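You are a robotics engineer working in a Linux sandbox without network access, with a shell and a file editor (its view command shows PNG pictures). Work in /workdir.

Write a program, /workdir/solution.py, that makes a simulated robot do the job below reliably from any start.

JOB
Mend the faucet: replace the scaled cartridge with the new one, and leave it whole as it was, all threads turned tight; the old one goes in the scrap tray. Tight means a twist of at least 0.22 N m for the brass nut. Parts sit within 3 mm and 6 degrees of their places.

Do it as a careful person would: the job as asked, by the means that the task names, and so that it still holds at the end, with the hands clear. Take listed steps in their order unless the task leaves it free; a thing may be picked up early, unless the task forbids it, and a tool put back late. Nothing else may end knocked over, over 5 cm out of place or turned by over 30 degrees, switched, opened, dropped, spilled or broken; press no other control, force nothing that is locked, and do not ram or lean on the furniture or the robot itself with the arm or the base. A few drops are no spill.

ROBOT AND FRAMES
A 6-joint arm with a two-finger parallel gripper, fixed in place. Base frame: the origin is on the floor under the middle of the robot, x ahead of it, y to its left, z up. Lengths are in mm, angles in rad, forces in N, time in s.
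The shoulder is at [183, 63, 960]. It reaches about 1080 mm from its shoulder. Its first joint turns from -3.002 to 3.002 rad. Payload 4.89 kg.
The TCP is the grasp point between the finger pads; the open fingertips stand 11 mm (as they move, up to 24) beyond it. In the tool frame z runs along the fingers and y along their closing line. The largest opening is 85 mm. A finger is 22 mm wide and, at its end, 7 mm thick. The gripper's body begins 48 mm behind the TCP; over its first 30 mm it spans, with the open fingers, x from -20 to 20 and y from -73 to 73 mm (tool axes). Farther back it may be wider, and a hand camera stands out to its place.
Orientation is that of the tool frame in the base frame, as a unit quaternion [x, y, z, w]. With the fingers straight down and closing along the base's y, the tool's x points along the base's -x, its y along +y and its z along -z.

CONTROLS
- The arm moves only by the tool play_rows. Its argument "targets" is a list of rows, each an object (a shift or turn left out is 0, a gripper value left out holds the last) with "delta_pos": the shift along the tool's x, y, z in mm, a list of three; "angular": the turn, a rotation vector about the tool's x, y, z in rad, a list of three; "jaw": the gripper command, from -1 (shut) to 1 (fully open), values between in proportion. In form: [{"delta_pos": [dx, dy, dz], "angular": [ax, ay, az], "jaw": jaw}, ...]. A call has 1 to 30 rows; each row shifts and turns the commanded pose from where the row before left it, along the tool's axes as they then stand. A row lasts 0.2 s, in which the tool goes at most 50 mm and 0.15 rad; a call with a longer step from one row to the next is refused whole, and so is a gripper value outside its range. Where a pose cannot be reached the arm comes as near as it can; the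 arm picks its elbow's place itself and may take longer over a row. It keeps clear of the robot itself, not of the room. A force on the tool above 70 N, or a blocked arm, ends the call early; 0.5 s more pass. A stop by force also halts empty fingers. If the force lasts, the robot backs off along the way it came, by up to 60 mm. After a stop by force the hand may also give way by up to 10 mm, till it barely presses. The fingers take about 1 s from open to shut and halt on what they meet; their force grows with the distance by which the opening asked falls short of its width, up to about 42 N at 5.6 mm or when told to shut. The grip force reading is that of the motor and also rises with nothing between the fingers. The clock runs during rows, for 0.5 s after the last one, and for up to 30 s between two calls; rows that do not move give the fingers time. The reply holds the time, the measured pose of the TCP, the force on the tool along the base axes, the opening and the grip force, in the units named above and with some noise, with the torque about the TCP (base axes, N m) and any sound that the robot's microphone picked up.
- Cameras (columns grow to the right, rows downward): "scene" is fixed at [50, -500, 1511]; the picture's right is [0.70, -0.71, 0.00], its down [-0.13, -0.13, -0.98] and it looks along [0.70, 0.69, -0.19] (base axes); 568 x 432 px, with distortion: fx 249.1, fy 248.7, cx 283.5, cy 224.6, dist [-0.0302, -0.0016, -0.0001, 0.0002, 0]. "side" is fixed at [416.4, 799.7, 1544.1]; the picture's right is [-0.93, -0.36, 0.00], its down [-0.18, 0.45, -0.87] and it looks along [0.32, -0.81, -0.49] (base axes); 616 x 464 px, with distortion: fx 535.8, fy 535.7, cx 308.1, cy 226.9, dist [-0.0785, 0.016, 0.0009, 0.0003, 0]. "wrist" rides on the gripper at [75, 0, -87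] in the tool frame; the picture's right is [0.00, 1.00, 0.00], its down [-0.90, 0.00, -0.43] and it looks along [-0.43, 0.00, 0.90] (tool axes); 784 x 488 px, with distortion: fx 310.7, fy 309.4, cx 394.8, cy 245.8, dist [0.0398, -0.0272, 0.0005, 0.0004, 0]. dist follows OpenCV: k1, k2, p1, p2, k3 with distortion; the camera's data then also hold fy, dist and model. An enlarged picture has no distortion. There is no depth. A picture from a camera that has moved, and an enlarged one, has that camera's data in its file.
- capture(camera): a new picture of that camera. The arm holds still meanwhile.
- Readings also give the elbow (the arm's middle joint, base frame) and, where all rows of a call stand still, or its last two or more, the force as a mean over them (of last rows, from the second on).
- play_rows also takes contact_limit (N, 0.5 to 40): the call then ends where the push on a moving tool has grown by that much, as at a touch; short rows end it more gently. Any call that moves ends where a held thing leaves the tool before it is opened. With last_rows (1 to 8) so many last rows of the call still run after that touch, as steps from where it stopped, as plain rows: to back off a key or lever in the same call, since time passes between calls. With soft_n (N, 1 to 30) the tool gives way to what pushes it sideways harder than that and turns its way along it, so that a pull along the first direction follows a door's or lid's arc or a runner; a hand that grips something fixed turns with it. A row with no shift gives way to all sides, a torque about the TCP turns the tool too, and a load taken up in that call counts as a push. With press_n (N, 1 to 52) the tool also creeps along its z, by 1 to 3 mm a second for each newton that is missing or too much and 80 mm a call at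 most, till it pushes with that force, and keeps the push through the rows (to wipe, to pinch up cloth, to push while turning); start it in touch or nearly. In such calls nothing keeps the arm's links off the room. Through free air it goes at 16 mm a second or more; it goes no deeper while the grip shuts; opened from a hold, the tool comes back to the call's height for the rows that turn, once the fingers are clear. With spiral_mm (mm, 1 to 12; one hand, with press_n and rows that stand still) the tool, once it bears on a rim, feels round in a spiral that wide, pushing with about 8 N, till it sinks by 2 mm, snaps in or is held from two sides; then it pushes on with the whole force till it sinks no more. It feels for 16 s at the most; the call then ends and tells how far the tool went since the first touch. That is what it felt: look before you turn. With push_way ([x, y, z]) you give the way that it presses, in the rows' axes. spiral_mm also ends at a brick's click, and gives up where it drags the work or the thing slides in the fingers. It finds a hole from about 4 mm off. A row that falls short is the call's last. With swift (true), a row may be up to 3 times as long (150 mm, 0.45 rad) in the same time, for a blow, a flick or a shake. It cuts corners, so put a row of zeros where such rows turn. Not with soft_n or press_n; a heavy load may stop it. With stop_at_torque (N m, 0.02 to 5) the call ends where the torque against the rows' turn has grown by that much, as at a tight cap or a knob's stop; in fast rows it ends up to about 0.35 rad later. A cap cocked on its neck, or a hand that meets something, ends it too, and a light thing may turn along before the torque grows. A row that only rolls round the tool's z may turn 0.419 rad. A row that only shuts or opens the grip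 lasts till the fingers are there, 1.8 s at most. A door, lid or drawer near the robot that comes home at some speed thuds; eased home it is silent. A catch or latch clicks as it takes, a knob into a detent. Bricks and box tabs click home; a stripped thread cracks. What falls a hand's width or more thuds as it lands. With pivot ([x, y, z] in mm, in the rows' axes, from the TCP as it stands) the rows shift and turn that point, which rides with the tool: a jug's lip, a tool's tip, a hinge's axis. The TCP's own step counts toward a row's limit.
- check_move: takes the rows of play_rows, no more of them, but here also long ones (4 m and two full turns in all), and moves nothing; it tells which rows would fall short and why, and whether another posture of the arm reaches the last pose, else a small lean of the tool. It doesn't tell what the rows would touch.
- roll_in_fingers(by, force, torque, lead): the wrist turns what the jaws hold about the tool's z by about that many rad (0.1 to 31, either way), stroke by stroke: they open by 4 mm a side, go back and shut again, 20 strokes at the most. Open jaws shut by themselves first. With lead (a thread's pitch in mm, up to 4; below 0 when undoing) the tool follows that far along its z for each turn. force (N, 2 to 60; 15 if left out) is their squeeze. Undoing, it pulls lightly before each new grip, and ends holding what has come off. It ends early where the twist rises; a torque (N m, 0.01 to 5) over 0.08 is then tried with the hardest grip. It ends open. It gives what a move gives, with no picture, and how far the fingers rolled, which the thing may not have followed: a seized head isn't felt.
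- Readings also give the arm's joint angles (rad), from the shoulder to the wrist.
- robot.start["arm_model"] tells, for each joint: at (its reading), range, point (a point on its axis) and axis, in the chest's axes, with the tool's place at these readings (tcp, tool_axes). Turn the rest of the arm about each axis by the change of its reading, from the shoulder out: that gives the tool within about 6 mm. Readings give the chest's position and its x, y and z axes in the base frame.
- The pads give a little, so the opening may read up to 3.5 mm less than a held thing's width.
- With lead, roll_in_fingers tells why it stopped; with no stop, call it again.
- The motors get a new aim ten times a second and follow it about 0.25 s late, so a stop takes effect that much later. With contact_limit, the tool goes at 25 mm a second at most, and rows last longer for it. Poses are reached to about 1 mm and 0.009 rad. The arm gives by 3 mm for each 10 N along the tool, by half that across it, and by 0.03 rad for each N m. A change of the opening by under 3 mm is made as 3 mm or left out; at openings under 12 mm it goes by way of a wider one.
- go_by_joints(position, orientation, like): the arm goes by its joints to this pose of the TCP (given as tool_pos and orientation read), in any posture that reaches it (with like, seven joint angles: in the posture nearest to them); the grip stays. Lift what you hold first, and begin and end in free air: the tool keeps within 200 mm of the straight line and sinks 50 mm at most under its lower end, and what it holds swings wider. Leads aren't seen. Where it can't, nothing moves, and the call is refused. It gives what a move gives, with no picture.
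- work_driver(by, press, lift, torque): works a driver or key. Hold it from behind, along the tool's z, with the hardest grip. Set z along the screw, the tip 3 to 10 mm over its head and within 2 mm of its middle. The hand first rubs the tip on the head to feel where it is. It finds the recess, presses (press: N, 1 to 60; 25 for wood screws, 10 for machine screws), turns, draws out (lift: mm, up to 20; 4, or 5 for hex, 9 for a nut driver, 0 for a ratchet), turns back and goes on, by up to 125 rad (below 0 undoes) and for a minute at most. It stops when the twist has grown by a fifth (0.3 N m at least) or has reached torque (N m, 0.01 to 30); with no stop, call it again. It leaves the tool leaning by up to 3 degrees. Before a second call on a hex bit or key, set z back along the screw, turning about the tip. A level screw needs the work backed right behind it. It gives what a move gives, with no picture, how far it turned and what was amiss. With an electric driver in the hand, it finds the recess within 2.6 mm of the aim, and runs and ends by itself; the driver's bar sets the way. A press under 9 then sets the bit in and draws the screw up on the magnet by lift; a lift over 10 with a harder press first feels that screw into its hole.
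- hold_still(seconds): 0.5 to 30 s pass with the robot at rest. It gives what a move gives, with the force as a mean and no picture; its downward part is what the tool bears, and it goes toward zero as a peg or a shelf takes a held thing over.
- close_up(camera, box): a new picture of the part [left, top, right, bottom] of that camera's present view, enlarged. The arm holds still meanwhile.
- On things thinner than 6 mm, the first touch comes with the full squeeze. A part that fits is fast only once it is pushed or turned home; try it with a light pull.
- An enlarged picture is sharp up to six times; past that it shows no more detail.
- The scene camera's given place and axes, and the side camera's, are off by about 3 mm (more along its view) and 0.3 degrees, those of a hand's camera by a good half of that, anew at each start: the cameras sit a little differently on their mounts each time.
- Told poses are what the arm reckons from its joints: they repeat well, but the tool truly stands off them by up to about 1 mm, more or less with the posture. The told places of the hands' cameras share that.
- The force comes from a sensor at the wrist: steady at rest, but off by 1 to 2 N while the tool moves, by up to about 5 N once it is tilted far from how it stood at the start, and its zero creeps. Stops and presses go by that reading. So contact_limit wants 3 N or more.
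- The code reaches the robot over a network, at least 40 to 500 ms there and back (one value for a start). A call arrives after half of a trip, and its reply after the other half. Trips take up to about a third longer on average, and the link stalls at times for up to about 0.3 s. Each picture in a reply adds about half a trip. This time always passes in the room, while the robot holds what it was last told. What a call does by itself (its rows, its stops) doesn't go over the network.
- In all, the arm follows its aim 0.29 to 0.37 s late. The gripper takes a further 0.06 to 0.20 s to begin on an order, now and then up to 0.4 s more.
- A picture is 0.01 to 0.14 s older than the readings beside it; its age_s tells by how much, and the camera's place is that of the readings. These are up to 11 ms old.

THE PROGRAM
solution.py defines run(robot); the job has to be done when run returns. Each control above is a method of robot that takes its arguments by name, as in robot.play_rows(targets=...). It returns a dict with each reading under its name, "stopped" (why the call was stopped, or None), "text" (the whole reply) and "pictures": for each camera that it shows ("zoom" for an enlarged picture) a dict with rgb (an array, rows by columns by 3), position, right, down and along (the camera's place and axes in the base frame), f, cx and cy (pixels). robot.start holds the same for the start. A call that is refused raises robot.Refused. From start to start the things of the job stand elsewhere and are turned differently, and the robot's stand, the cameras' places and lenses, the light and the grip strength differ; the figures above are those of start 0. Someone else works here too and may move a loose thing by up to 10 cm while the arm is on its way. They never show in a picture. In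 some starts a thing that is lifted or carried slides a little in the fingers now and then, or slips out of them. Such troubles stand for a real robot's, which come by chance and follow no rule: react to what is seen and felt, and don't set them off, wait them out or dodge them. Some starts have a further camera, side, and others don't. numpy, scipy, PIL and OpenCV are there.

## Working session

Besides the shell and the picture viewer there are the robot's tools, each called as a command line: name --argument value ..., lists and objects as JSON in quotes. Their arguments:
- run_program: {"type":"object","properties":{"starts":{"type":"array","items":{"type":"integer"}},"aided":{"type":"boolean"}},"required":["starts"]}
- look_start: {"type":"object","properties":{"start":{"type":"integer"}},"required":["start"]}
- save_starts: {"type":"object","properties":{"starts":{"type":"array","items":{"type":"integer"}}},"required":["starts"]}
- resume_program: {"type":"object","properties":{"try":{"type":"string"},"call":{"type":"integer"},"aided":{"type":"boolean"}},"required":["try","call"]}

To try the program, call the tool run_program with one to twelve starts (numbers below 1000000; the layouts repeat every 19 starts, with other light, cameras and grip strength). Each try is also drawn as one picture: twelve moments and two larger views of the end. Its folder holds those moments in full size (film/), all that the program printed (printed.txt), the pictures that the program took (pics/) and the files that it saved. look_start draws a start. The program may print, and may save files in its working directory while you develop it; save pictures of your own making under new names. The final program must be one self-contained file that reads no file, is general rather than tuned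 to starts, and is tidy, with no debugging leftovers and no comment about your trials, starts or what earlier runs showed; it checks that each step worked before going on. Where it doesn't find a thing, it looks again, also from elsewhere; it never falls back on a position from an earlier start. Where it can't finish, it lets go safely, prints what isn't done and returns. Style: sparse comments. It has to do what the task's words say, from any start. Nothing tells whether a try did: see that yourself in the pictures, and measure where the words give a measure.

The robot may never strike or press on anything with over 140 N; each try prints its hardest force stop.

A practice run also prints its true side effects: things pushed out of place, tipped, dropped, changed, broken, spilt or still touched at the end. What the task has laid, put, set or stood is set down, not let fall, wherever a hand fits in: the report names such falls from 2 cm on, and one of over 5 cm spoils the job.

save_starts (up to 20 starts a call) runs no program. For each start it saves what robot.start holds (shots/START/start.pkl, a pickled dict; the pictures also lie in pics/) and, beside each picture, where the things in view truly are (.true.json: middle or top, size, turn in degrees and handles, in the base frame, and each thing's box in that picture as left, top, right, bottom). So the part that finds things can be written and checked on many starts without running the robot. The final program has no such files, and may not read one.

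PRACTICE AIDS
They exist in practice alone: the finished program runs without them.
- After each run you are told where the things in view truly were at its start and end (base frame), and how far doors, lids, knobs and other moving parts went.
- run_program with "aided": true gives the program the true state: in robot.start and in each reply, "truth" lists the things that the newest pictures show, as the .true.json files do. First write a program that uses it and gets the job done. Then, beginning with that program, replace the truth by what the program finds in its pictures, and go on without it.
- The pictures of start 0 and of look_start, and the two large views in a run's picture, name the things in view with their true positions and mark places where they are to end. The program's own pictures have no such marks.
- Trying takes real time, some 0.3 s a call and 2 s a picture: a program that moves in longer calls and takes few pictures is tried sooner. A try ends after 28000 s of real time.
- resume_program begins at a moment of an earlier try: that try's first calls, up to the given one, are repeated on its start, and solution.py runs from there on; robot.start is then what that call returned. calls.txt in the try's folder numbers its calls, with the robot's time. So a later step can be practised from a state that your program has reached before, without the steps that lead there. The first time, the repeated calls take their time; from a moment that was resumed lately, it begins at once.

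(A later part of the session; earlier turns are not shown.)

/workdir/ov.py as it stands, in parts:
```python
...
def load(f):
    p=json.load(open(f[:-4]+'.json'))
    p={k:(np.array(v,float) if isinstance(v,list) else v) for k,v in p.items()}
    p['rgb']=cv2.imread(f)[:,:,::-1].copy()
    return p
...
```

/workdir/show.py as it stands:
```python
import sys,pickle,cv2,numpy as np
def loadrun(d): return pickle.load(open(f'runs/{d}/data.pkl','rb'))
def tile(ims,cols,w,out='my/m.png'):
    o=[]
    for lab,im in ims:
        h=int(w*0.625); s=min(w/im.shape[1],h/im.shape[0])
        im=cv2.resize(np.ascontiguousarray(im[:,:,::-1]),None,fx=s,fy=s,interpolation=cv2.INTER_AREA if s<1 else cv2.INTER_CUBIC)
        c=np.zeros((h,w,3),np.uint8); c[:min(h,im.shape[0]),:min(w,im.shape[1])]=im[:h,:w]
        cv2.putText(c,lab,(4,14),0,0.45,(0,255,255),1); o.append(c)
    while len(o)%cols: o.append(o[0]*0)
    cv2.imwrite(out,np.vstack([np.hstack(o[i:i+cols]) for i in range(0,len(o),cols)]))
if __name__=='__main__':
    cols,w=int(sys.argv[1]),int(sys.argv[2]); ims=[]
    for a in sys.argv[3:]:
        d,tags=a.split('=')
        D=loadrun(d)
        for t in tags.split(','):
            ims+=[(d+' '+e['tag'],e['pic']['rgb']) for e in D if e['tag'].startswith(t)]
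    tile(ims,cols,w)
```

View /workdir/my/m.png

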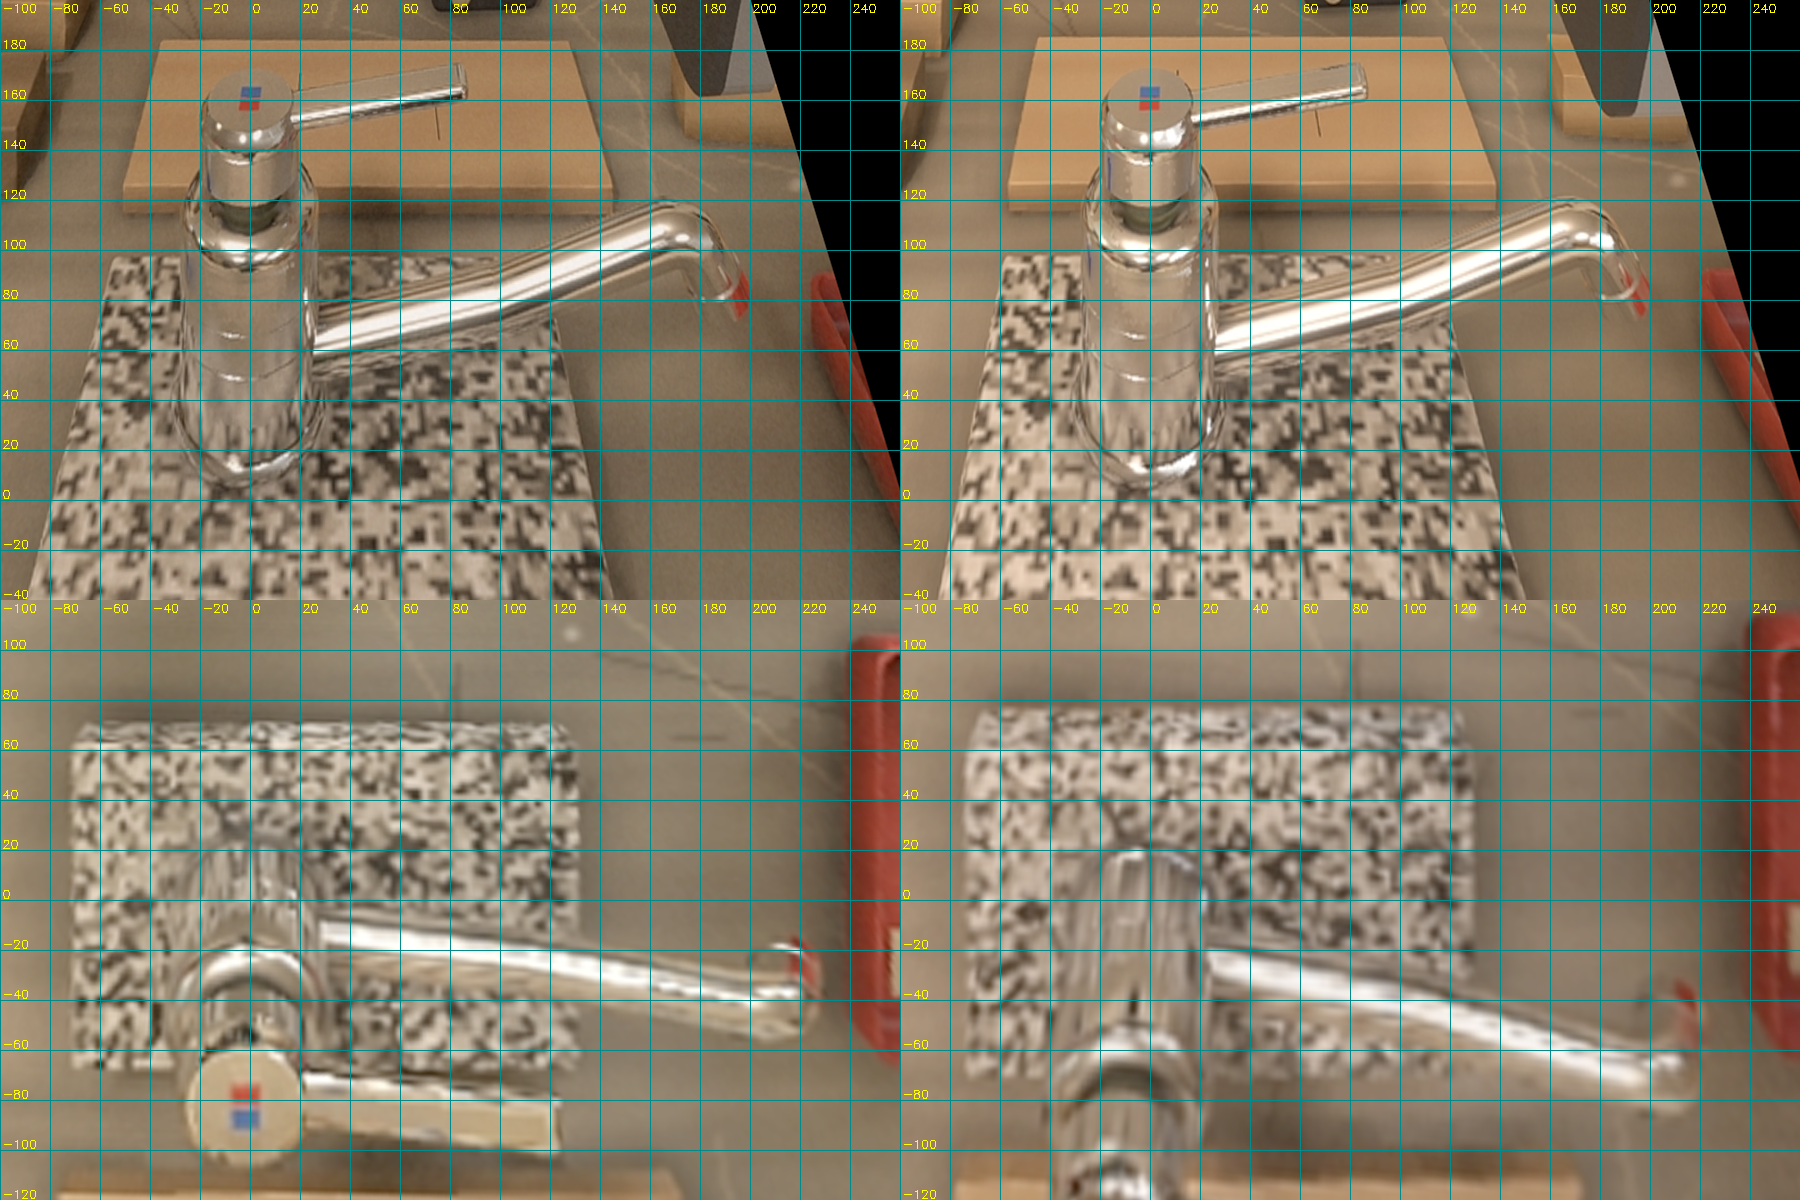

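View /workdir/my/m2.png

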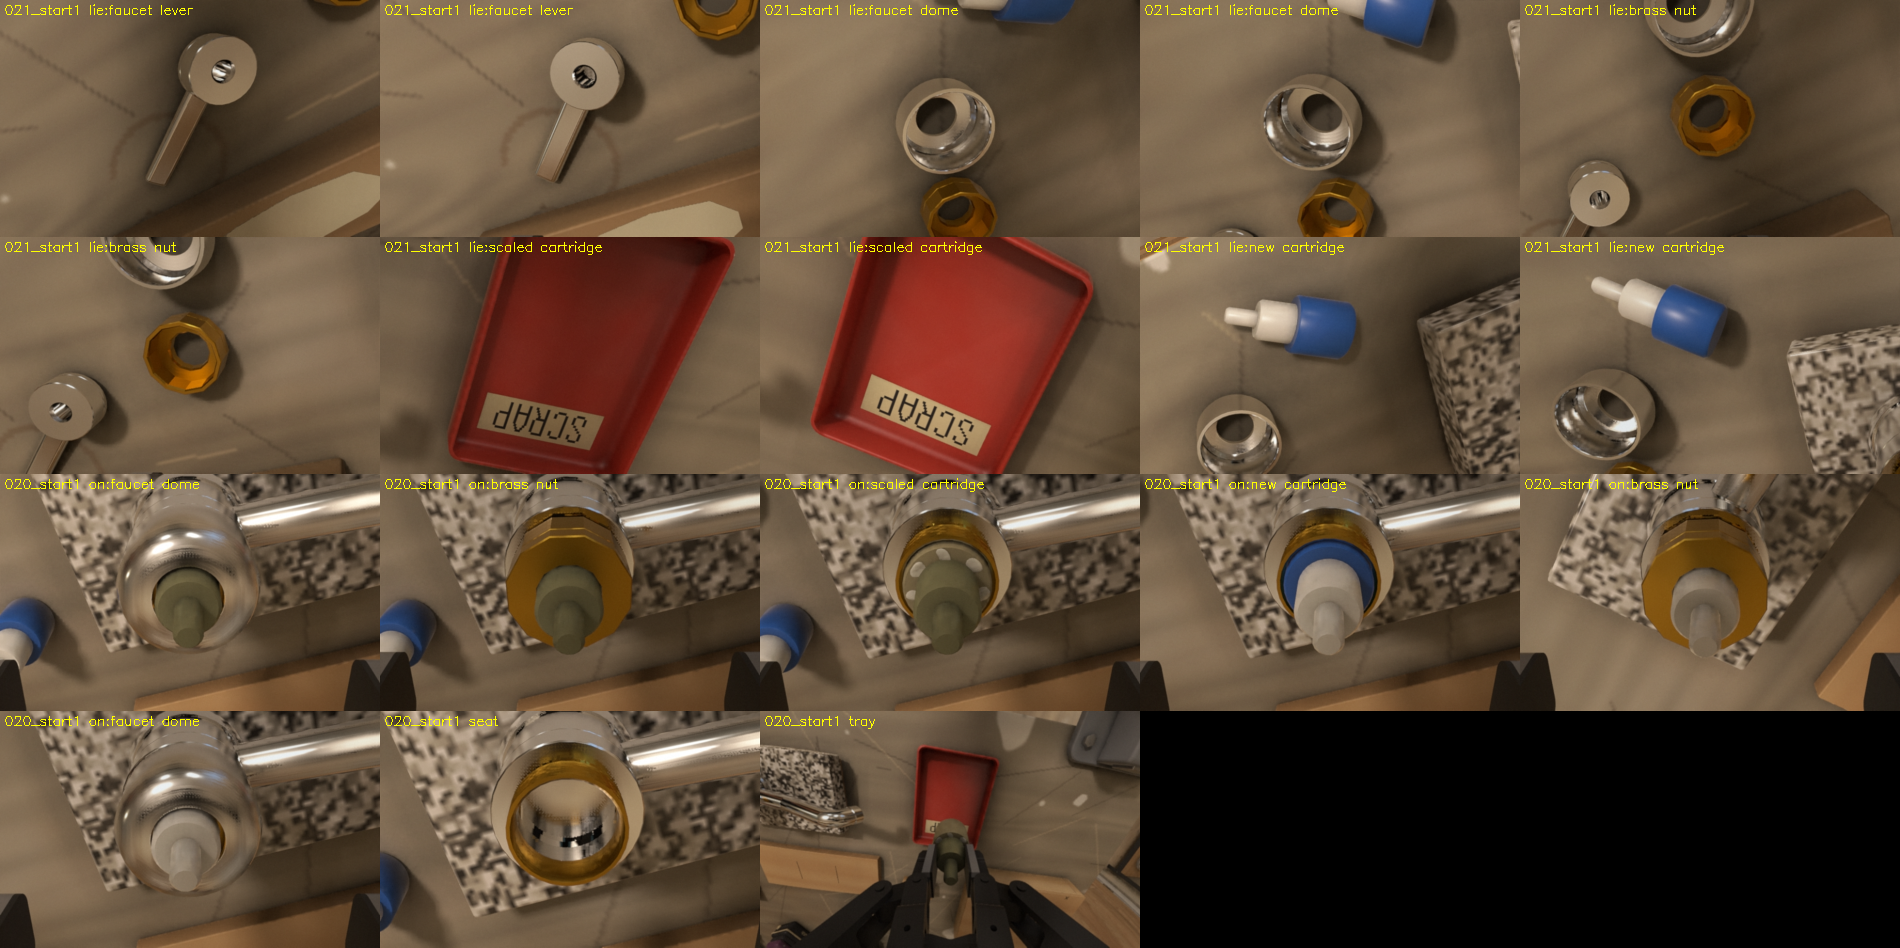

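```bash
cd /workdir && awk '/^INS|^ins/{f=1} f' runs/020_start1/log.txt | cut -c1-190 | grep -v "^still\|^step" | head -90; grep -h "^nut on\|^dome on\|^lever on\|^touchstem\|^touchtop" runs/020_start*/log.txt | awk '{print $1,$2,$3,$4,$5,$6}' | sed 's/t=[0-9.]*//' | sort | awk '{k=$1; for(i=2;i<=NF;i++) if($i ~ /\]$/) {a[k]=a[k]" "$i; break}} END{for(k in a) print k,a[k]}'; grep -h "TOTAL\|TIGHT" runs/020_start*/printed.txt | cut -c1-250
```

```text
ins t=293.0 p=[765.3, -70.4, 1032.4] yaw=163.4 F=[-0.7, -0.7, -0.6] T=[0.1, -0.11, 0.02] op=23.6 gf=41.5 j6=-0.002 ['mean force: [-0.63, -0.58, -0.71]']
ins t=296.7 p=[765.3, -70.5, 1020.4] yaw=163.4 F=[-0.5, -0.7, 0.6] T=[0.09, -0.19, 0.02] op=23.6 gf=41.3 j6=-0.002 ['stopped in row 15: the force on the tool changed by as much as was asked;
     TRUE in:new cartridge new cartridge [765.0, -70.0, 995.0] 150.0 0 [958.0, 1032.0] rel [ 0.5  0.4 25.4]
jaw46 t=298.6 p=[765.0, -70.4, 1019.5] yaw=163.4 F=[-0.6, -0.3, -0.6] T=[0.06, -0.08, 0.02] op=46.4 gf=0.1 j6=-0.002 ['mean force: [-0.68, -0.41, -0.19]']
go t=300.0 p=[764.7, -69.8, 1064.2] yaw=163.4 F=[-1.0, -0.5, -0.8] T=[0.08, -0.14, 0.0] op=46.4 gf=0.1 j6=-0.002 
jaw0 t=301.9 p=[764.7, -69.8, 1064.3] yaw=163.4 F=[-0.7, -0.5, -1.0] T=[0.08, -0.1, 0.01] op=0.0 gf=34.9 j6=-0.002 ['mean force: [-0.79, -0.43, -0.87]']
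touchstem t=304.4 p=[764.6, -69.8, 1055.3] yaw=163.4 F=[-0.1, -0.2, 0.7] T=[0.04, -0.04, 0.02] op=0.0 gf=34.5 j6=-0.002 ['stopped in row 9: the force on the tool changed by as much as was as
go t=306.0 p=[764.7, -69.8, 1065.1] yaw=163.4 F=[0.0, -0.3, -0.7] T=[0.05, -0.01, 0.0] op=85.2 gf=0.2 j6=-0.002 ['mean force: [-0.04, -0.26, -0.49]']
go t=307.9 p=[703.1, -199.2, 1060.1] yaw=153.0 F=[0.1, -0.5, -1.0] T=[0.08, 0.03, 0.01] op=85.2 gf=0.0 j6=-0.028 
go t=309.3 p=[704.5, -199.0, 943.4] yaw=153.0 F=[-0.1, -0.2, -0.2] T=[0.04, -0.01, 0.02] op=85.2 gf=0.1 j6=-0.026 
go t=311.0 p=[704.1, -198.7, 905.7] yaw=153.0 F=[0.4, -0.1, 0.2] T=[0.04, 0.05, 0.01] op=69.1 gf=0.0 j6=-0.026 
jaw43.5 t=312.4 p=[704.1, -198.7, 905.9] yaw=153.0 F=[0.3, -0.4, -0.1] T=[0.08, 0.03, 0.01] op=46.4 gf=16.8 j6=-0.026 ['mean force: [0.23, -0.38, 0.18]']
go t=314.7 p=[704.2, -198.4, 1065.7] yaw=153.0 F=[0.1, -0.7, -1.4] T=[0.12, 0.01, 0.0] op=46.4 gf=16.8 j6=-0.026 
go t=319.8 p=[765.2, -70.9, 1065.8] yaw=313.3 F=[-0.4, -1.1, -0.7] T=[0.16, -0.07, 0.01] op=46.4 gf=17.2 j6=-2.62 
go t=321.1 p=[765.3, -71.0, 1062.5] yaw=313.3 F=[0.0, -0.7, -0.7] T=[0.12, 0.0, 0.01] op=46.4 gf=17.2 j6=-2.618 
     TRUE over:brass nut brass nut [765.0, -71.0, 1048.0] -92.0 0 [1037.0, 1060.0] rel [-0.2  0.2 14.5]
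nut on t=326.1 p=[765.2, -70.4, 1007.6] yaw=313.3 F=[0.0, -0.5, 0.2] T=[0.09, 0.04, 0.02] op=46.4 gf=16.6 j6=-2.616 ['stopped in row 21: the force on the tool changed by as much as was asked
     TRUE in:brass nut brass nut [765.0, -70.0, 993.0] -92.0 0 [982.0, 1005.0] rel [-0.4 -0.2 14.6]
jaw58 t=327.8 p=[765.2, -70.4, 1007.6] yaw=313.3 F=[0.0, -0.4, -0.1] T=[0.07, 0.0, 0.02] op=58.0 gf=0.0 j6=-2.616 ['mean force: [0.05, -0.49, -0.09]']
go t=328.8 p=[765.2, -70.4, 1007.6] yaw=313.3 F=[0.1, -0.6, -0.1] T=[0.1, 0.0, 0.02] op=58.0 gf=0.0 j6=-2.616 
jaw0 t=330.9 p=[765.2, -70.5, 1007.9] yaw=313.3 F=[0.1, -0.7, -0.2] T=[0.07, 0.02, 0.02] op=46.4 gf=42.0 j6=-2.618 ['mean force: [-0.07, -0.61, -0.25]']
screw t=337.7 p=[765.3, -70.2, 1006.5] yaw=76.5 F=[-0.2, 0.0, 6.5] T=[-0.06, 0.09, 0.05] op=46.4 gf=41.7 j6=1.517 
screw t=340.5 p=[765.4, -70.4, 1006.1] yaw=13.3 F=[-0.1, -0.7, 6.7] T=[0.15, 0.05, 0.05] op=46.4 gf=41.6 j6=2.618 ['mean force: [-0.39, -0.73, 6.48]']
jaw58 t=342.1 p=[765.4, -70.4, 1006.1] yaw=13.2 F=[0.0, -0.7, -0.7] T=[0.11, 0.0, 0.01] op=57.6 gf=0.0 j6=2.62 ['mean force: [-0.01, -0.84, -0.44]']
roll t=345.8 p=[765.5, -70.6, 1003.5] yaw=313.8 F=[-0.2, -1.0, -0.8] T=[0.17, -0.05, 0.02] op=57.6 gf=0.1 j6=-2.627 
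go t=346.8 p=[765.4, -70.8, 1005.7] yaw=313.6 F=[-0.3, -0.9, -0.7] T=[0.14, -0.06, 0.01] op=57.6 gf=0.0 j6=-2.623 
jaw0 t=349.1 p=[765.1, -70.7, 1006.0] yaw=313.6 F=[0.0, -0.8, -0.6] T=[0.12, -0.01, 0.01] op=46.4 gf=42.3 j6=-2.623 ['mean force: [-0.09, -0.8, -0.52]']
screw t=356.8 p=[765.3, -70.5, 1004.9] yaw=76.8 F=[-0.7, -0.3, -0.4] T=[0.06, -0.03, -0.01] op=46.4 gf=41.4 j6=1.51 
screw t=360.5 p=[765.2, -70.4, 1004.6] yaw=13.4 F=[-1.1, -0.5, -2.9] T=[0.07, -0.06, 0.0] op=46.4 gf=42.2 j6=2.615 ['mean force: [-1.03, -0.36, -0.99]']
jaw58 t=362.8 p=[765.1, -70.4, 1005.5] yaw=13.4 F=[-0.4, 0.3, -0.1] T=[-0.04, -0.05, 0.01] op=57.6 gf=0.1 j6=2.616 ['mean force: [-0.36, -0.27, -1.42]']
roll t=366.5 p=[765.1, -70.4, 1005.6] yaw=313.3 F=[-0.3, -0.6, -0.3] T=[0.1, -0.05, 0.02] op=57.6 gf=0.1 j6=-2.618 
go t=367.6 p=[765.2, -70.4, 1005.8] yaw=313.3 F=[-0.3, -0.5, -0.1] T=[0.07, -0.05, 0.02] op=57.6 gf=0.0 j6=-2.62 ['mean force: [-0.22, -0.63, -0.06]']
jaw0 t=369.6 p=[765.2, -70.5, 1005.9] yaw=313.3 F=[-0.2, -0.5, 0.2] T=[0.1, -0.03, 0.02] op=46.4 gf=42.4 j6=-2.618 ['mean force: [-0.32, -0.53, 0.03]']
screw t=376.5 p=[765.2, -70.4, 1004.4] yaw=76.5 F=[0.8, 0.6, 5.4] T=[-0.23, 0.09, 0.05] op=46.4 gf=42.6 j6=1.517 
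screw t=379.3 p=[765.2, -70.5, 1004.1] yaw=13.3 F=[-0.2, -1.3, 4.0] T=[-0.33, -0.11, -0.02] op=46.4 gf=41.9 j6=2.62 ['mean force: [-0.45, -0.53, 5.08]']
jaw58 t=380.9 p=[765.2, -70.5, 1004.0] yaw=13.0 F=[0.0, -0.6, -0.6] T=[0.1, -0.01, 0.01] op=57.6 gf=0.0 j6=2.623 ['mean force: [-0.05, -0.46, -0.38]']
roll t=384.5 p=[764.9, -70.2, 1001.8] yaw=313.8 F=[-0.5, -0.3, 0.3] T=[0.04, -0.07, 0.02] op=57.6 gf=0.1 j6=-2.627 
go t=385.6 p=[764.9, -70.1, 1001.9] yaw=313.6 F=[-0.5, -0.4, 0.3] T=[0.06, -0.08, 0.02] op=57.6 gf=0.1 j6=-2.623 ['mean force: [-0.44, -0.31, 0.26]']
jaw0 t=387.6 p=[764.8, -70.2, 1002.1] yaw=313.6 F=[-2.0, -1.2, 1.8] T=[0.42, 0.04, -0.03] op=46.4 gf=42.2 j6=-2.623 ['mean force: [-0.49, -0.46, 0.55]']
screw t=392.1 p=[765.3, -70.3, 1001.4] yaw=187.6 F=[-1.3, 1.9, -0.7] T=[-0.26, 0.17, 0.06] op=46.4 gf=41.9 j6=-0.421 ['mean force: [-0.1, -0.62, -0.31]']
tight t=399.8 p=[765.3, -70.6, 1001.2] yaw=136.2 F=[4.0, -1.6, -4.7] T=[-0.53, -0.04, 0.05] op=46.4 gf=41.6 j6=0.475 
tight t=402.0 p=[765.2, -70.7, 1001.2] yaw=126.3 F=[2.4, -0.1, -0.5] T=[-0.34, 0.12, 0.02] op=46.4 gf=41.9 j6=0.648 ['stopped in row 7: the torque grew by the amount asked; the commanded pos
jaw70 t=426.2 p=[763.8, -71.0, 999.7] yaw=118.2 F=[-0.3, -0.2, -0.7] T=[0.03, -0.05, 0.02] op=70.8 gf=0.0 j6=0.789 ['mean force: [-0.25, -0.15, -0.7]']
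go t=427.6 p=[765.2, -70.2, 1059.2] yaw=118.2 F=[-0.6, 0.1, -0.4] T=[-0.01, -0.08, 0.0] op=85.2 gf=0.0 j6=0.789 
     TRUE on:brass nut new cartridge [764.0, -70.0, 995.0] 149.0 0 [958.0, 1032.0] rel [ 0.5 -1.1 64.2]
     TRUE on:brass nut brass nut [764.0, -70.0, 987.0] -105.0 0 [976.0, 999.0] rel [ 0.5 -1.1 72.2]
go t=430.0 p=[666.9, -292.2, 1059.5] yaw=143.2 F=[0.0, 0.5, -0.1] T=[-0.05, 0.0, 0.01] op=85.2 gf=0.0 j6=-0.003 
go t=431.4 p=[666.2, -291.0, 951.7] yaw=143.2 F=[0.1, -0.5, 0.0] T=[0.09, 0.0, 0.02] op=85.2 gf=0.0 j6=-0.005 
go t=433.3 p=[666.4, -291.2, 905.9] yaw=143.2 F=[0.4, -0.5, -0.1] T=[0.07, 0.04, 0.02] op=77.2 gf=0.0 j6=-0.005 
jaw51.5 t=435.6 p=[666.4, -291.2, 906.0] yaw=143.2 F=[0.1, -0.1, -0.2] T=[0.03, 0.01, 0.02] op=54.8 gf=20.7 j6=-0.005 ['mean force: [0.19, -0.42, -0.16]']
go t=437.8 p=[666.6, -291.3, 1065.9] yaw=143.2 F=[-0.4, -0.7, -0.9] T=[0.09, -0.07, 0.0] op=54.8 gf=20.7 j6=-0.005 
go t=440.5 p=[765.8, -69.8, 1065.5] yaw=163.4 F=[0.3, -0.5, 0.0] T=[0.08, 0.02, 0.01] op=54.8 gf=20.9 j6=-0.002 
go t=441.5 p=[765.7, -70.0, 1061.8] yaw=163.6 F=[0.7, -0.4, -0.8] T=[0.06, 0.09, 0.02] op=54.8 gf=20.7 j6=0.002 
     TRUE over:faucet dome faucet dome [765.0, -70.0, 1052.0] -90.0 0 [1035.0, 1068.0] rel [ 0.6 -0.2  9.8]
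dome on t=447.2 p=[765.0, -70.5, 1000.0] yaw=163.4 F=[0.4, -0.7, 0.0] T=[0.11, 0.02, 0.02] op=54.8 gf=20.7 j6=-0.002 ['stopped in row 24: the force on the tool changed by as much as was aske
     TRUE in:faucet dome faucet dome [764.0, -70.0, 990.0] -90.0 0 [974.0, 1006.0] rel [ 1.1  0.2 10. ]
jaw85 t=449.1 p=[765.0, -70.5, 1000.0] yaw=163.4 F=[0.3, -0.6, -0.3] T=[0.1, 0.04, 0.02] op=85.2 gf=0.1 j6=-0.002 ['mean force: [0.23, -0.63, -0.24]']
go t=450.7 p=[765.9, -69.6, 1060.5] yaw=163.4 F=[0.7, -0.3, -0.7] T=[0.06, 0.09, 0.0] op=85.2 gf=0.1 j6=0.0 
go t=454.3 p=[705.3, -399.3, 1060.0] yaw=138.1 F=[-0.1, 0.3, -0.2] T=[-0.02, -0.01, 0.01] op=85.2 gf=0.0 j6=0.0 
go t=456.6 p=[705.1, -400.0, 946.0] yaw=138.1 F=[0.2, 0.2, 0.1] T=[-0.01, 0.03, 0.01] op=85.2 gf=0.0 j6=0.002 
go t=458.2 p=[704.9, -399.7, 904.9] yaw=138.1 F=[0.0, -1.0, -0.1] T=[0.15, -0.01, 0.03] op=62.4 gf=0.1 j6=0.002 
jaw36.5 t=460.7 p=[704.8, -399.8, 904.9] yaw=138.1 F=[0.1, -0.6, 0.2] T=[0.07, 0.04, 0.02] op=40.0 gf=16.5 j6=-0.002 ['mean force: [-0.01, -0.78, 0.18]']
go t=463.0 p=[704.8, -399.6, 1065.4] yaw=138.1 F=[-0.1, 0.0, -1.5] T=[0.02, -0.01, 0.0] op=40.0 gf=16.7 j6=-0.002 
go t=467.2 p=[765.4, -70.1, 1065.4] yaw=269.8 F=[-0.5, -0.7, -0.7] T=[0.12, -0.07, 0.01] op=40.0 gf=17.0 j6=-1.857 
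go t=468.4 p=[765.4, -70.3, 1061.0] yaw=269.7 F=[-0.2, -0.3, -0.6] T=[0.05, -0.04, 0.02] op=40.0 gf=16.1 j6=-1.855 
     TRUE over:faucet lever faucet lever [766.0, -36.0, 1055.0] -90.0 0 [1036.0, 1073.0] rel [-34.3  -0.4   6. ]
lever on t=472.0 p=[764.1, -70.6, 1041.6] yaw=269.7 F=[-0.1, 0.0, 0.9] T=[0.0, 0.04, 0.02] op=40.0 gf=16.8 j6=-1.855 ['stopped in row 13: the force on the tool changed by as much as was aske
jaw0 t=473.2 p=[764.1, -70.5, 1041.7] yaw=269.6 F=[-2.2, -1.8, 0.8] T=[-0.02, 0.05, 0.02] op=40.0 gf=40.7 j6=-1.854 ['mean force: [-1.8, -1.36, 0.84]']
push t=474.9 p=[764.0, -70.5, 1041.7] yaw=269.6 F=[-2.5, -1.3, 4.6] T=[-0.05, 0.09, 0.02] op=40.0 gf=41.4 j6=-1.854 ['mean force: [-2.6, -1.58, 4.61]']
push t=476.5 p=[764.2, -70.6, 1041.6] yaw=269.7 F=[-5.1, 0.1, 8.6] T=[-0.01, 0.11, 0.02] op=40.0 gf=41.0 j6=-1.854 ['mean force: [-5.07, -0.11, 8.53]']
push t=478.1 p=[764.1, -70.5, 1041.6] yaw=269.6 F=[-3.4, -1.3, 12.4] T=[-0.01, 0.11, 0.02] op=40.0 gf=41.1 j6=-1.854 ['mean force: [-3.34, -1.35, 12.22]']
push t=479.7 p=[764.0, -70.5, 1041.6] yaw=269.6 F=[-3.3, -1.4, 16.1] T=[0.02, 0.15, 0.02] op=40.0 gf=41.4 j6=-1.854 ['mean force: [-3.45, -1.36, 16.06]']
push t=481.4 p=[764.0, -70.5, 1041.5] yaw=269.6 F=[-3.9, -1.2, 20.2] T=[0.02, 0.15, 0.02] op=40.0 gf=41.3 j6=-1.854 ['mean force: [-4.06, -0.99, 19.76]']
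push t=483.0 p=[764.0, -70.5, 1041.5] yaw=269.6 F=[-4.2, -1.3, 23.7] T=[0.06, 0.17, 0.02] op=40.0 gf=41.0 j6=-1.854 ['mean force: [-4.21, -1.05, 23.51]']
push t=484.6 p=[764.0, -70.5, 1041.4] yaw=269.6 F=[-4.8, -0.9, 27.3] T=[0.0, 0.19, 0.01] op=40.0 gf=41.0 j6=-1.854 ['mean force: [-4.85, -0.83, 27.06]']
push t=486.2 p=[764.1, -70.2, 1040.4] yaw=269.6 F=[-5.5, -0.6, 28.4] T=[-0.03, 0.17, 0.02] op=40.0 gf=41.1 j6=-1.854 ['mean force: [-5.38, -0.59, 28.41]']
go t=487.2 p=[764.2, -70.2, 1040.6] yaw=269.6 F=[-2.8, -1.7, 0.9] T=[-0.05, -0.06, 0.01] op=40.0 gf=40.3 j6=-1.854 
jaw70 t=488.6 p=[764.6, -69.6, 1040.2] yaw=270.2 F=[-0.6, -0.5, 0.0] T=[0.09, -0.1, 0.02] op=70.0 gf=0.1 j6=-1.861 ['mean force: [-0.91, -0.61, 0.04]']
go t=490.0 p=[766.2, -69.5, 1074.5] yaw=270.2 F=[0.1, 0.0, -0.6] T=[0.02, 0.01, 0.0] op=70.0 gf=0.0 j6=-1.861 
jaw0 t=492.1 p=[766.1, -69.5, 1074.4] yaw=270.2 F=[-0.2, 0.1, -0.7] T=[0.0, -0.03, 0.01] op=0.0 gf=33.3 j6=-1.861 ['mean force: [0.09, 0.03, -0.55]']
touchtop t=494.6 p=[765.6, -69.7, 1066.4] yaw=270.2 F=[0.1, 0.2, 0.9] T=[-0.03, -0.01, 0.01] op=0.0 gf=32.9 j6=-1.861 ['stopped in row 9: the force on the tool changed by as much as was aske
go t=496.3 p=[765.4, -69.5, 1085.2] yaw=270.2 F=[0.1, -0.2, -1.6] T=[0.03, 0.0, 0.0] op=84.8 gf=0.1 j6=-1.861 ['mean force: [-0.1, -0.43, -1.09]']
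     TRUE end faucet lever [764.0, -37.0, 1035.0] -90.0 0 [1017.0, 1054.0] rel [-32.5   1.5  50.2]
go t=498.3 p=[572.9, -11.5, 1149.8] yaw=270.1 F=[0.4, -0.8, -0.8] T=[0.14, 0.04, 0.01] op=84.8 gf=0.1 j6=-1.859 
touchtop  1065.5] 1065.2] 1065.9] 1064.6] 1065.7] 1066.5] 1065.1] 1065.4] 1066.5] 1065.3] 1065.7] 1064.5] 1065.8] 1064.6] 1065.2] 1065.3] 1066.4] 1065.6] 1065.3]
touchstem  1055.0] 1055.9] 1055.7] 1055.9] 1056.1] 1055.0] 1055.3] 1055.3] 1056.1]
nut  1007.3] 1007.9] 1007.5] 1007.2] 1007.3] 1007.5] 1007.6] 1007.3]
lever  1041.6] 1052.2] 1041.9] 1052.3] 1041.1] 1041.6] 1041.7]
dome  999.6] 1000.6] 999.9] 1000.6] 999.6] 1000.0] 1000.7]
TOTAL 18.954644972059278
TIGHT [[0.35, -0.02, -0.18], [0.19, 0.45, 0.0], [0.36, 0.23, 0.43], [0.69, 0.23, 0.08], [0.62, 0.55, 0.22]] 19.05301415507916
TOTAL 18.98606162980548
TIGHT [[0.27, -0.13, -0.16], [0.36, -0.1, 0.06], [0.09, 0.24, -0.01], [0.22, 0.43, -0.06], [0.56, 0.23, 0.38], [0.7, 0.6, 0.54]] 19.108643025245698
TOTAL 18.938861108394878
TIGHT [[0.11, 0.03, 0.25], [0.21, 0.25, 0.15], [0.6, 0.51, 0.41]] 18.996898303444887
TOTAL 18.938943088213563
TIGHT [[0.34, 0.03, 0.2], [0.5, 0.22, 0.27], [0.34, 0.39, 0.39], [0.7, 0.39, 0.38], [0.57, 0.43, 0.32]] 19.04112864849943
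TOTAL 18.904642720284045
TIGHT [[0.29, 0.24, 0.24], [0.31, 0.22, 0.27], [0.14, 0.12, 0.11], [0.37, 0.24, 0.4], [0.59, 0.43, 0.21]] 19.01285717426575
TOTAL 18.952359700802916
TIGHT [[-0.02, -0.1, 0.01], [0.08, 0.37, -0.13], [0.4, 0.36, 0.2], [0.2, 0.33, 0.06], [0.69, 0.34, 0.4], [0.63, 0.5, 0.23]] 19.080597814543516
TOTAL 18.9496863339862
TIGHT [[0.2, -0.05, -0.24], [0.29, 0.27, 0.3], [0.47, 0.46, 0.04]] 19.00566650276324
TOTAL 18.947228813062786
TIGHT [[0.37, 0.25, 0.22], [0.34, 0.35, 0.29], [0.58, 0.5, 0.41]] 19.007265743481238
```

```bash
cd /workdir && python3 -c "
from show import *
for s in range(12):
    D=loadrun(f'020_start{s}'); last=None; out=[]
    for e in D:
        t=e['truth'].get('kitchen faucet')
        if t:
            k=(t['centre'][:2],t['yaw'])
            if k!=last: out.append((e['tag'],k)); last=k
    print(s,out)
print(t)
print(D[3]['truth'].keys())
"; grep -A12 "^tight" runs/020_start1/log.txt | cut -c1-170 | tail -8; grep -h "^step\|^still" runs/020_start1/log.txt | cut -c1-150; python3 - <<'EOF'
import json
d=json.load(open('/workdir/shots/0/pics/'+[f for f in __import__('os').listdir('/workdir/shots/0/pics') if f.endswith('side.true.json')][0]))
for t in (d if isinstance(d,list) else d['things']): print(t)
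EOF
```

```text
0 [('survey1', ([815.0, -5.0], -90.0))]
1 [('survey0', ([765.0, -5.0], -90.0)), ('on:brass nut', ([765.0, -5.0], -91.0))]
2 [('zone', ([615.0, 537.0], -45.0)), ('undo', ([615.0, 538.0], -45.0))]
3 [('survey1', ([544.0, 537.0], -45.0)), ('undo', ([544.0, 538.0], -45.0)), ('in:brass nut', ([544.0, 537.0], -45.0))]
4 [('zone', ([650.0, 573.0], -45.0))]
5 [('survey1', ([502.0, -438.0], -135.0))]
6 [('survey1', ([474.0, 537.0], -45.0)), ('end', ([474.0, 538.0], -45.0))]
7 [('survey1', ([509.0, 573.0], -45.0))]
8 [('survey0', ([537.0, -403.0], -135.0))]
9 [('zone', ([615.0, 608.0], -45.0))]
10 [('zone', ([580.0, 573.0], -45.0))]
11 [('zone', ([580.0, 573.0], -45.0))]
{'name': 'kitchen faucet', 'centre': [580.0, 573.0, 942.0], 'size': [270.0, 130.0, 124.0], 'yaw': -45.0, 'tilt': 0, 'foot_top_z': [880.0, 1004.0]}
dict_keys(['new cartridge', 'faucet dome', 'faucet lever', 'scaled cartridge', 'kitchen faucet', 'salvaged batten'])
step t=408.1 p=[765.2, -70.7, 1000.7] yaw=124.3 F=[1.1, -0.6, -0.1] T=[0.31, -0.7, 0.36] op=46.4 gf=41.9 j6=0.682 
still t=409.1 p=[765.1, -70.7, 1000.7] yaw=124.1 F=[-4.0, -0.6, 1.0] T=[0.11, 0.18, -0.1] op=46.4 gf=42.0 j6=0.686 ['mean force: [-0.03, -0.49, 0.17]']
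still t=410.1 p=[765.0, -70.7, 1000.8] yaw=123.9 F=[-0.7, -0.5, -0.6] T=[-0.3, 0.88, 0.06] op=46.4 gf=41.6 j6=0.688 ['mean force: [-0.97, -0.77, -0.46]']
step t=411.5 p=[765.0, -70.7, 1000.7] yaw=123.0 F=[-2.4, -0.1, 2.4] T=[-0.14, 0.65, 0.09] op=46.4 gf=42.2 j6=0.705 
still t=412.6 p=[764.9, -70.7, 1000.5] yaw=122.8 F=[3.0, 0.1, -0.1] T=[-0.43, 0.96, 0.24] op=46.4 gf=41.8 j6=0.709 ['mean force: [-0.02, -0.56, 0.72]']
still t=413.6 p=[764.8, -70.7, 1000.5] yaw=122.8 F=[-4.2, -0.8, -0.1] T=[0.4, -0.63, -0.01] op=46.4 gf=41.8 j6=0.709 ['mean force: [-0.17, -0.42, 0.29]']
step t=414.8 p=[764.6, -70.8, 1000.4] yaw=121.8 F=[-4.3, -0.8, -0.8] T=[0.25, 0.04, 0.22] op=46.4 gf=42.0 j6=0.724 
still t=415.8 p=[764.7, -71.0, 1000.5] yaw=121.6 F=[-1.5, -1.1, -0.7] T=[0.36, -0.96, 0.43] op=46.4 gf=42.2 j6=0.73 ['mean force: [-2.24, -0.84, -0.68]']
still t=403.4 p=[765.2, -70.6, 1001.1] yaw=126.6 F=[-3.0, -1.6, -0.2] T=[0.72, -0.87, -0.07] op=46.4 gf=42.2 j6=0.642 ['mean force: [-0.51, -0.9, 0.43
step t=404.6 p=[765.2, -70.7, 1001.0] yaw=125.7 F=[2.2, -0.2, -0.2] T=[-0.44, 0.49, 0.27] op=46.4 gf=42.2 j6=0.658 
still t=405.6 p=[765.2, -70.6, 1000.9] yaw=125.4 F=[-2.4, -0.6, 1.8] T=[0.05, 0.39, -0.13] op=46.4 gf=42.4 j6=0.665 ['mean force: [-0.73, -0.67, 0.62]
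still t=406.7 p=[765.2, -70.6, 1000.8] yaw=125.4 F=[-2.9, -0.3, 2.3] T=[0.08, 0.32, -0.16] op=46.4 gf=41.4 j6=0.665 ['mean force: [-0.4, -0.23, 0.74]'
step t=408.1 p=[765.2, -70.7, 1000.7] yaw=124.3 F=[1.1, -0.6, -0.1] T=[0.31, -0.7, 0.36] op=46.4 gf=41.9 j6=0.682 
still t=409.1 p=[765.1, -70.7, 1000.7] yaw=124.1 F=[-4.0, -0.6, 1.0] T=[0.11, 0.18, -0.1] op=46.4 gf=42.0 j6=0.686 ['mean force: [-0.03, -0.49, 0.17]'
still t=410.1 p=[765.0, -70.7, 1000.8] yaw=123.9 F=[-0.7, -0.5, -0.6] T=[-0.3, 0.88, 0.06] op=46.4 gf=41.6 j6=0.688 ['mean force: [-0.97, -0.77, -0.46
step t=411.5 p=[765.0, -70.7, 1000.7] yaw=123.0 F=[-2.4, -0.1, 2.4] T=[-0.14, 0.65, 0.09] op=46.4 gf=42.2 j6=0.705 
still t=412.6 p=[764.9, -70.7, 1000.5] yaw=122.8 F=[3.0, 0.1, -0.1] T=[-0.43, 0.96, 0.24] op=46.4 gf=41.8 j6=0.709 ['mean force: [-0.02, -0.56, 0.72]'
still t=413.6 p=[764.8, -70.7, 1000.5] yaw=122.8 F=[-4.2, -0.8, -0.1] T=[0.4, -0.63, -0.01] op=46.4 gf=41.8 j6=0.709 ['mean force: [-0.17, -0.42, 0.29
step t=414.8 p=[764.6, -70.8, 1000.4] yaw=121.8 F=[-4.3, -0.8, -0.8] T=[0.25, 0.04, 0.22] op=46.4 gf=42.0 j6=0.724 
still t=415.8 p=[764.7, -71.0, 1000.5] yaw=121.6 F=[-1.5, -1.1, -0.7] T=[0.36, -0.96, 0.43] op=46.4 gf=42.2 j6=0.73 ['mean force: [-2.24, -0.84, -0.68
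still t=416.8 p=[764.5, -70.9, 1000.7] yaw=121.4 F=[-6.4, -2.2, -0.5] T=[0.13, -0.54, -0.06] op=46.4 gf=41.9 j6=0.733 ['mean force: [-3.91, -2.14, -0.
step t=418.1 p=[764.4, -71.0, 1000.7] yaw=120.6 F=[-5.6, -3.2, -0.4] T=[0.49, -0.81, 0.56] op=46.4 gf=41.8 j6=0.747 
still t=419.1 p=[764.3, -71.0, 1000.7] yaw=120.3 F=[-8.8, -3.3, 1.5] T=[0.44, -0.17, 0.23] op=46.4 gf=42.2 j6=0.752 ['mean force: [-4.19, -2.94, 0.35]
still t=420.1 p=[764.2, -71.0, 1000.7] yaw=120.1 F=[-5.3, -2.2, 0.1] T=[-0.27, 0.84, 0.38] op=46.4 gf=42.7 j6=0.756 ['mean force: [-4.74, -3.04, 0.06]
step t=421.4 p=[764.0, -71.0, 1000.7] yaw=119.5 F=[-7.5, -0.7, 0.7] T=[-0.03, 0.55, 0.7] op=46.4 gf=41.9 j6=0.764 
still t=422.4 p=[764.0, -71.0, 1000.7] yaw=119.3 F=[-4.9, -0.8, -0.2] T=[-0.05, 0.69, 0.6] op=46.4 gf=41.8 j6=0.77 ['mean force: [-7.75, -1.24, 0.13]'
still t=423.4 p=[764.0, -71.0, 1000.7] yaw=119.2 F=[-9.0, -1.2, -0.1] T=[-0.05, 0.23, 0.54] op=46.4 gf=41.8 j6=0.771 ['mean force: [-7.72, -1.52, 0.69
{'name': 'new cartridge', 'centre': [738.0, -242.0, 917.0], 'size': [35.0, 35.0, 74.0], 'yaw': 56.0, 'tilt': 0, 'foot_top_z': [880.0, 954.0], 'box': [332, 219, 348, 251]}
{'name': 'faucet dome', 'centre': [815.0, -70.0, 990.0], 'size': [55.0, 55.0, 32.0], 'yaw': -90.0, 'tilt': 0, 'foot_top_z': [974.0, 1006.0], 'box': [266, 226, 293, 249]}
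{'name': 'faucet lever', 'centre': [815.0, -37.0, 1034.0], 'size': [108.0, 40.0, 37.0], 'yaw': -90.0, 'tilt': 0, 'foot_top_z': [1015.0, 1052.0], 'box': [256, 210, 289, 231]}
{'name': 'scaled cartridge', 'centre': [815.0, -70.0, 995.0], 'size': [35.0, 35.0, 74.0], 'yaw': -90.0, 'tilt': 0, 'foot_top_z': [958.0, 1032.0], 'box': [274, 229, 285, 232]}
{'name': 'scrap tray', 'top': [800.0, 245.0, 884.0], 'size': [158.0, 114.0], 'yaw': 0.0}
```

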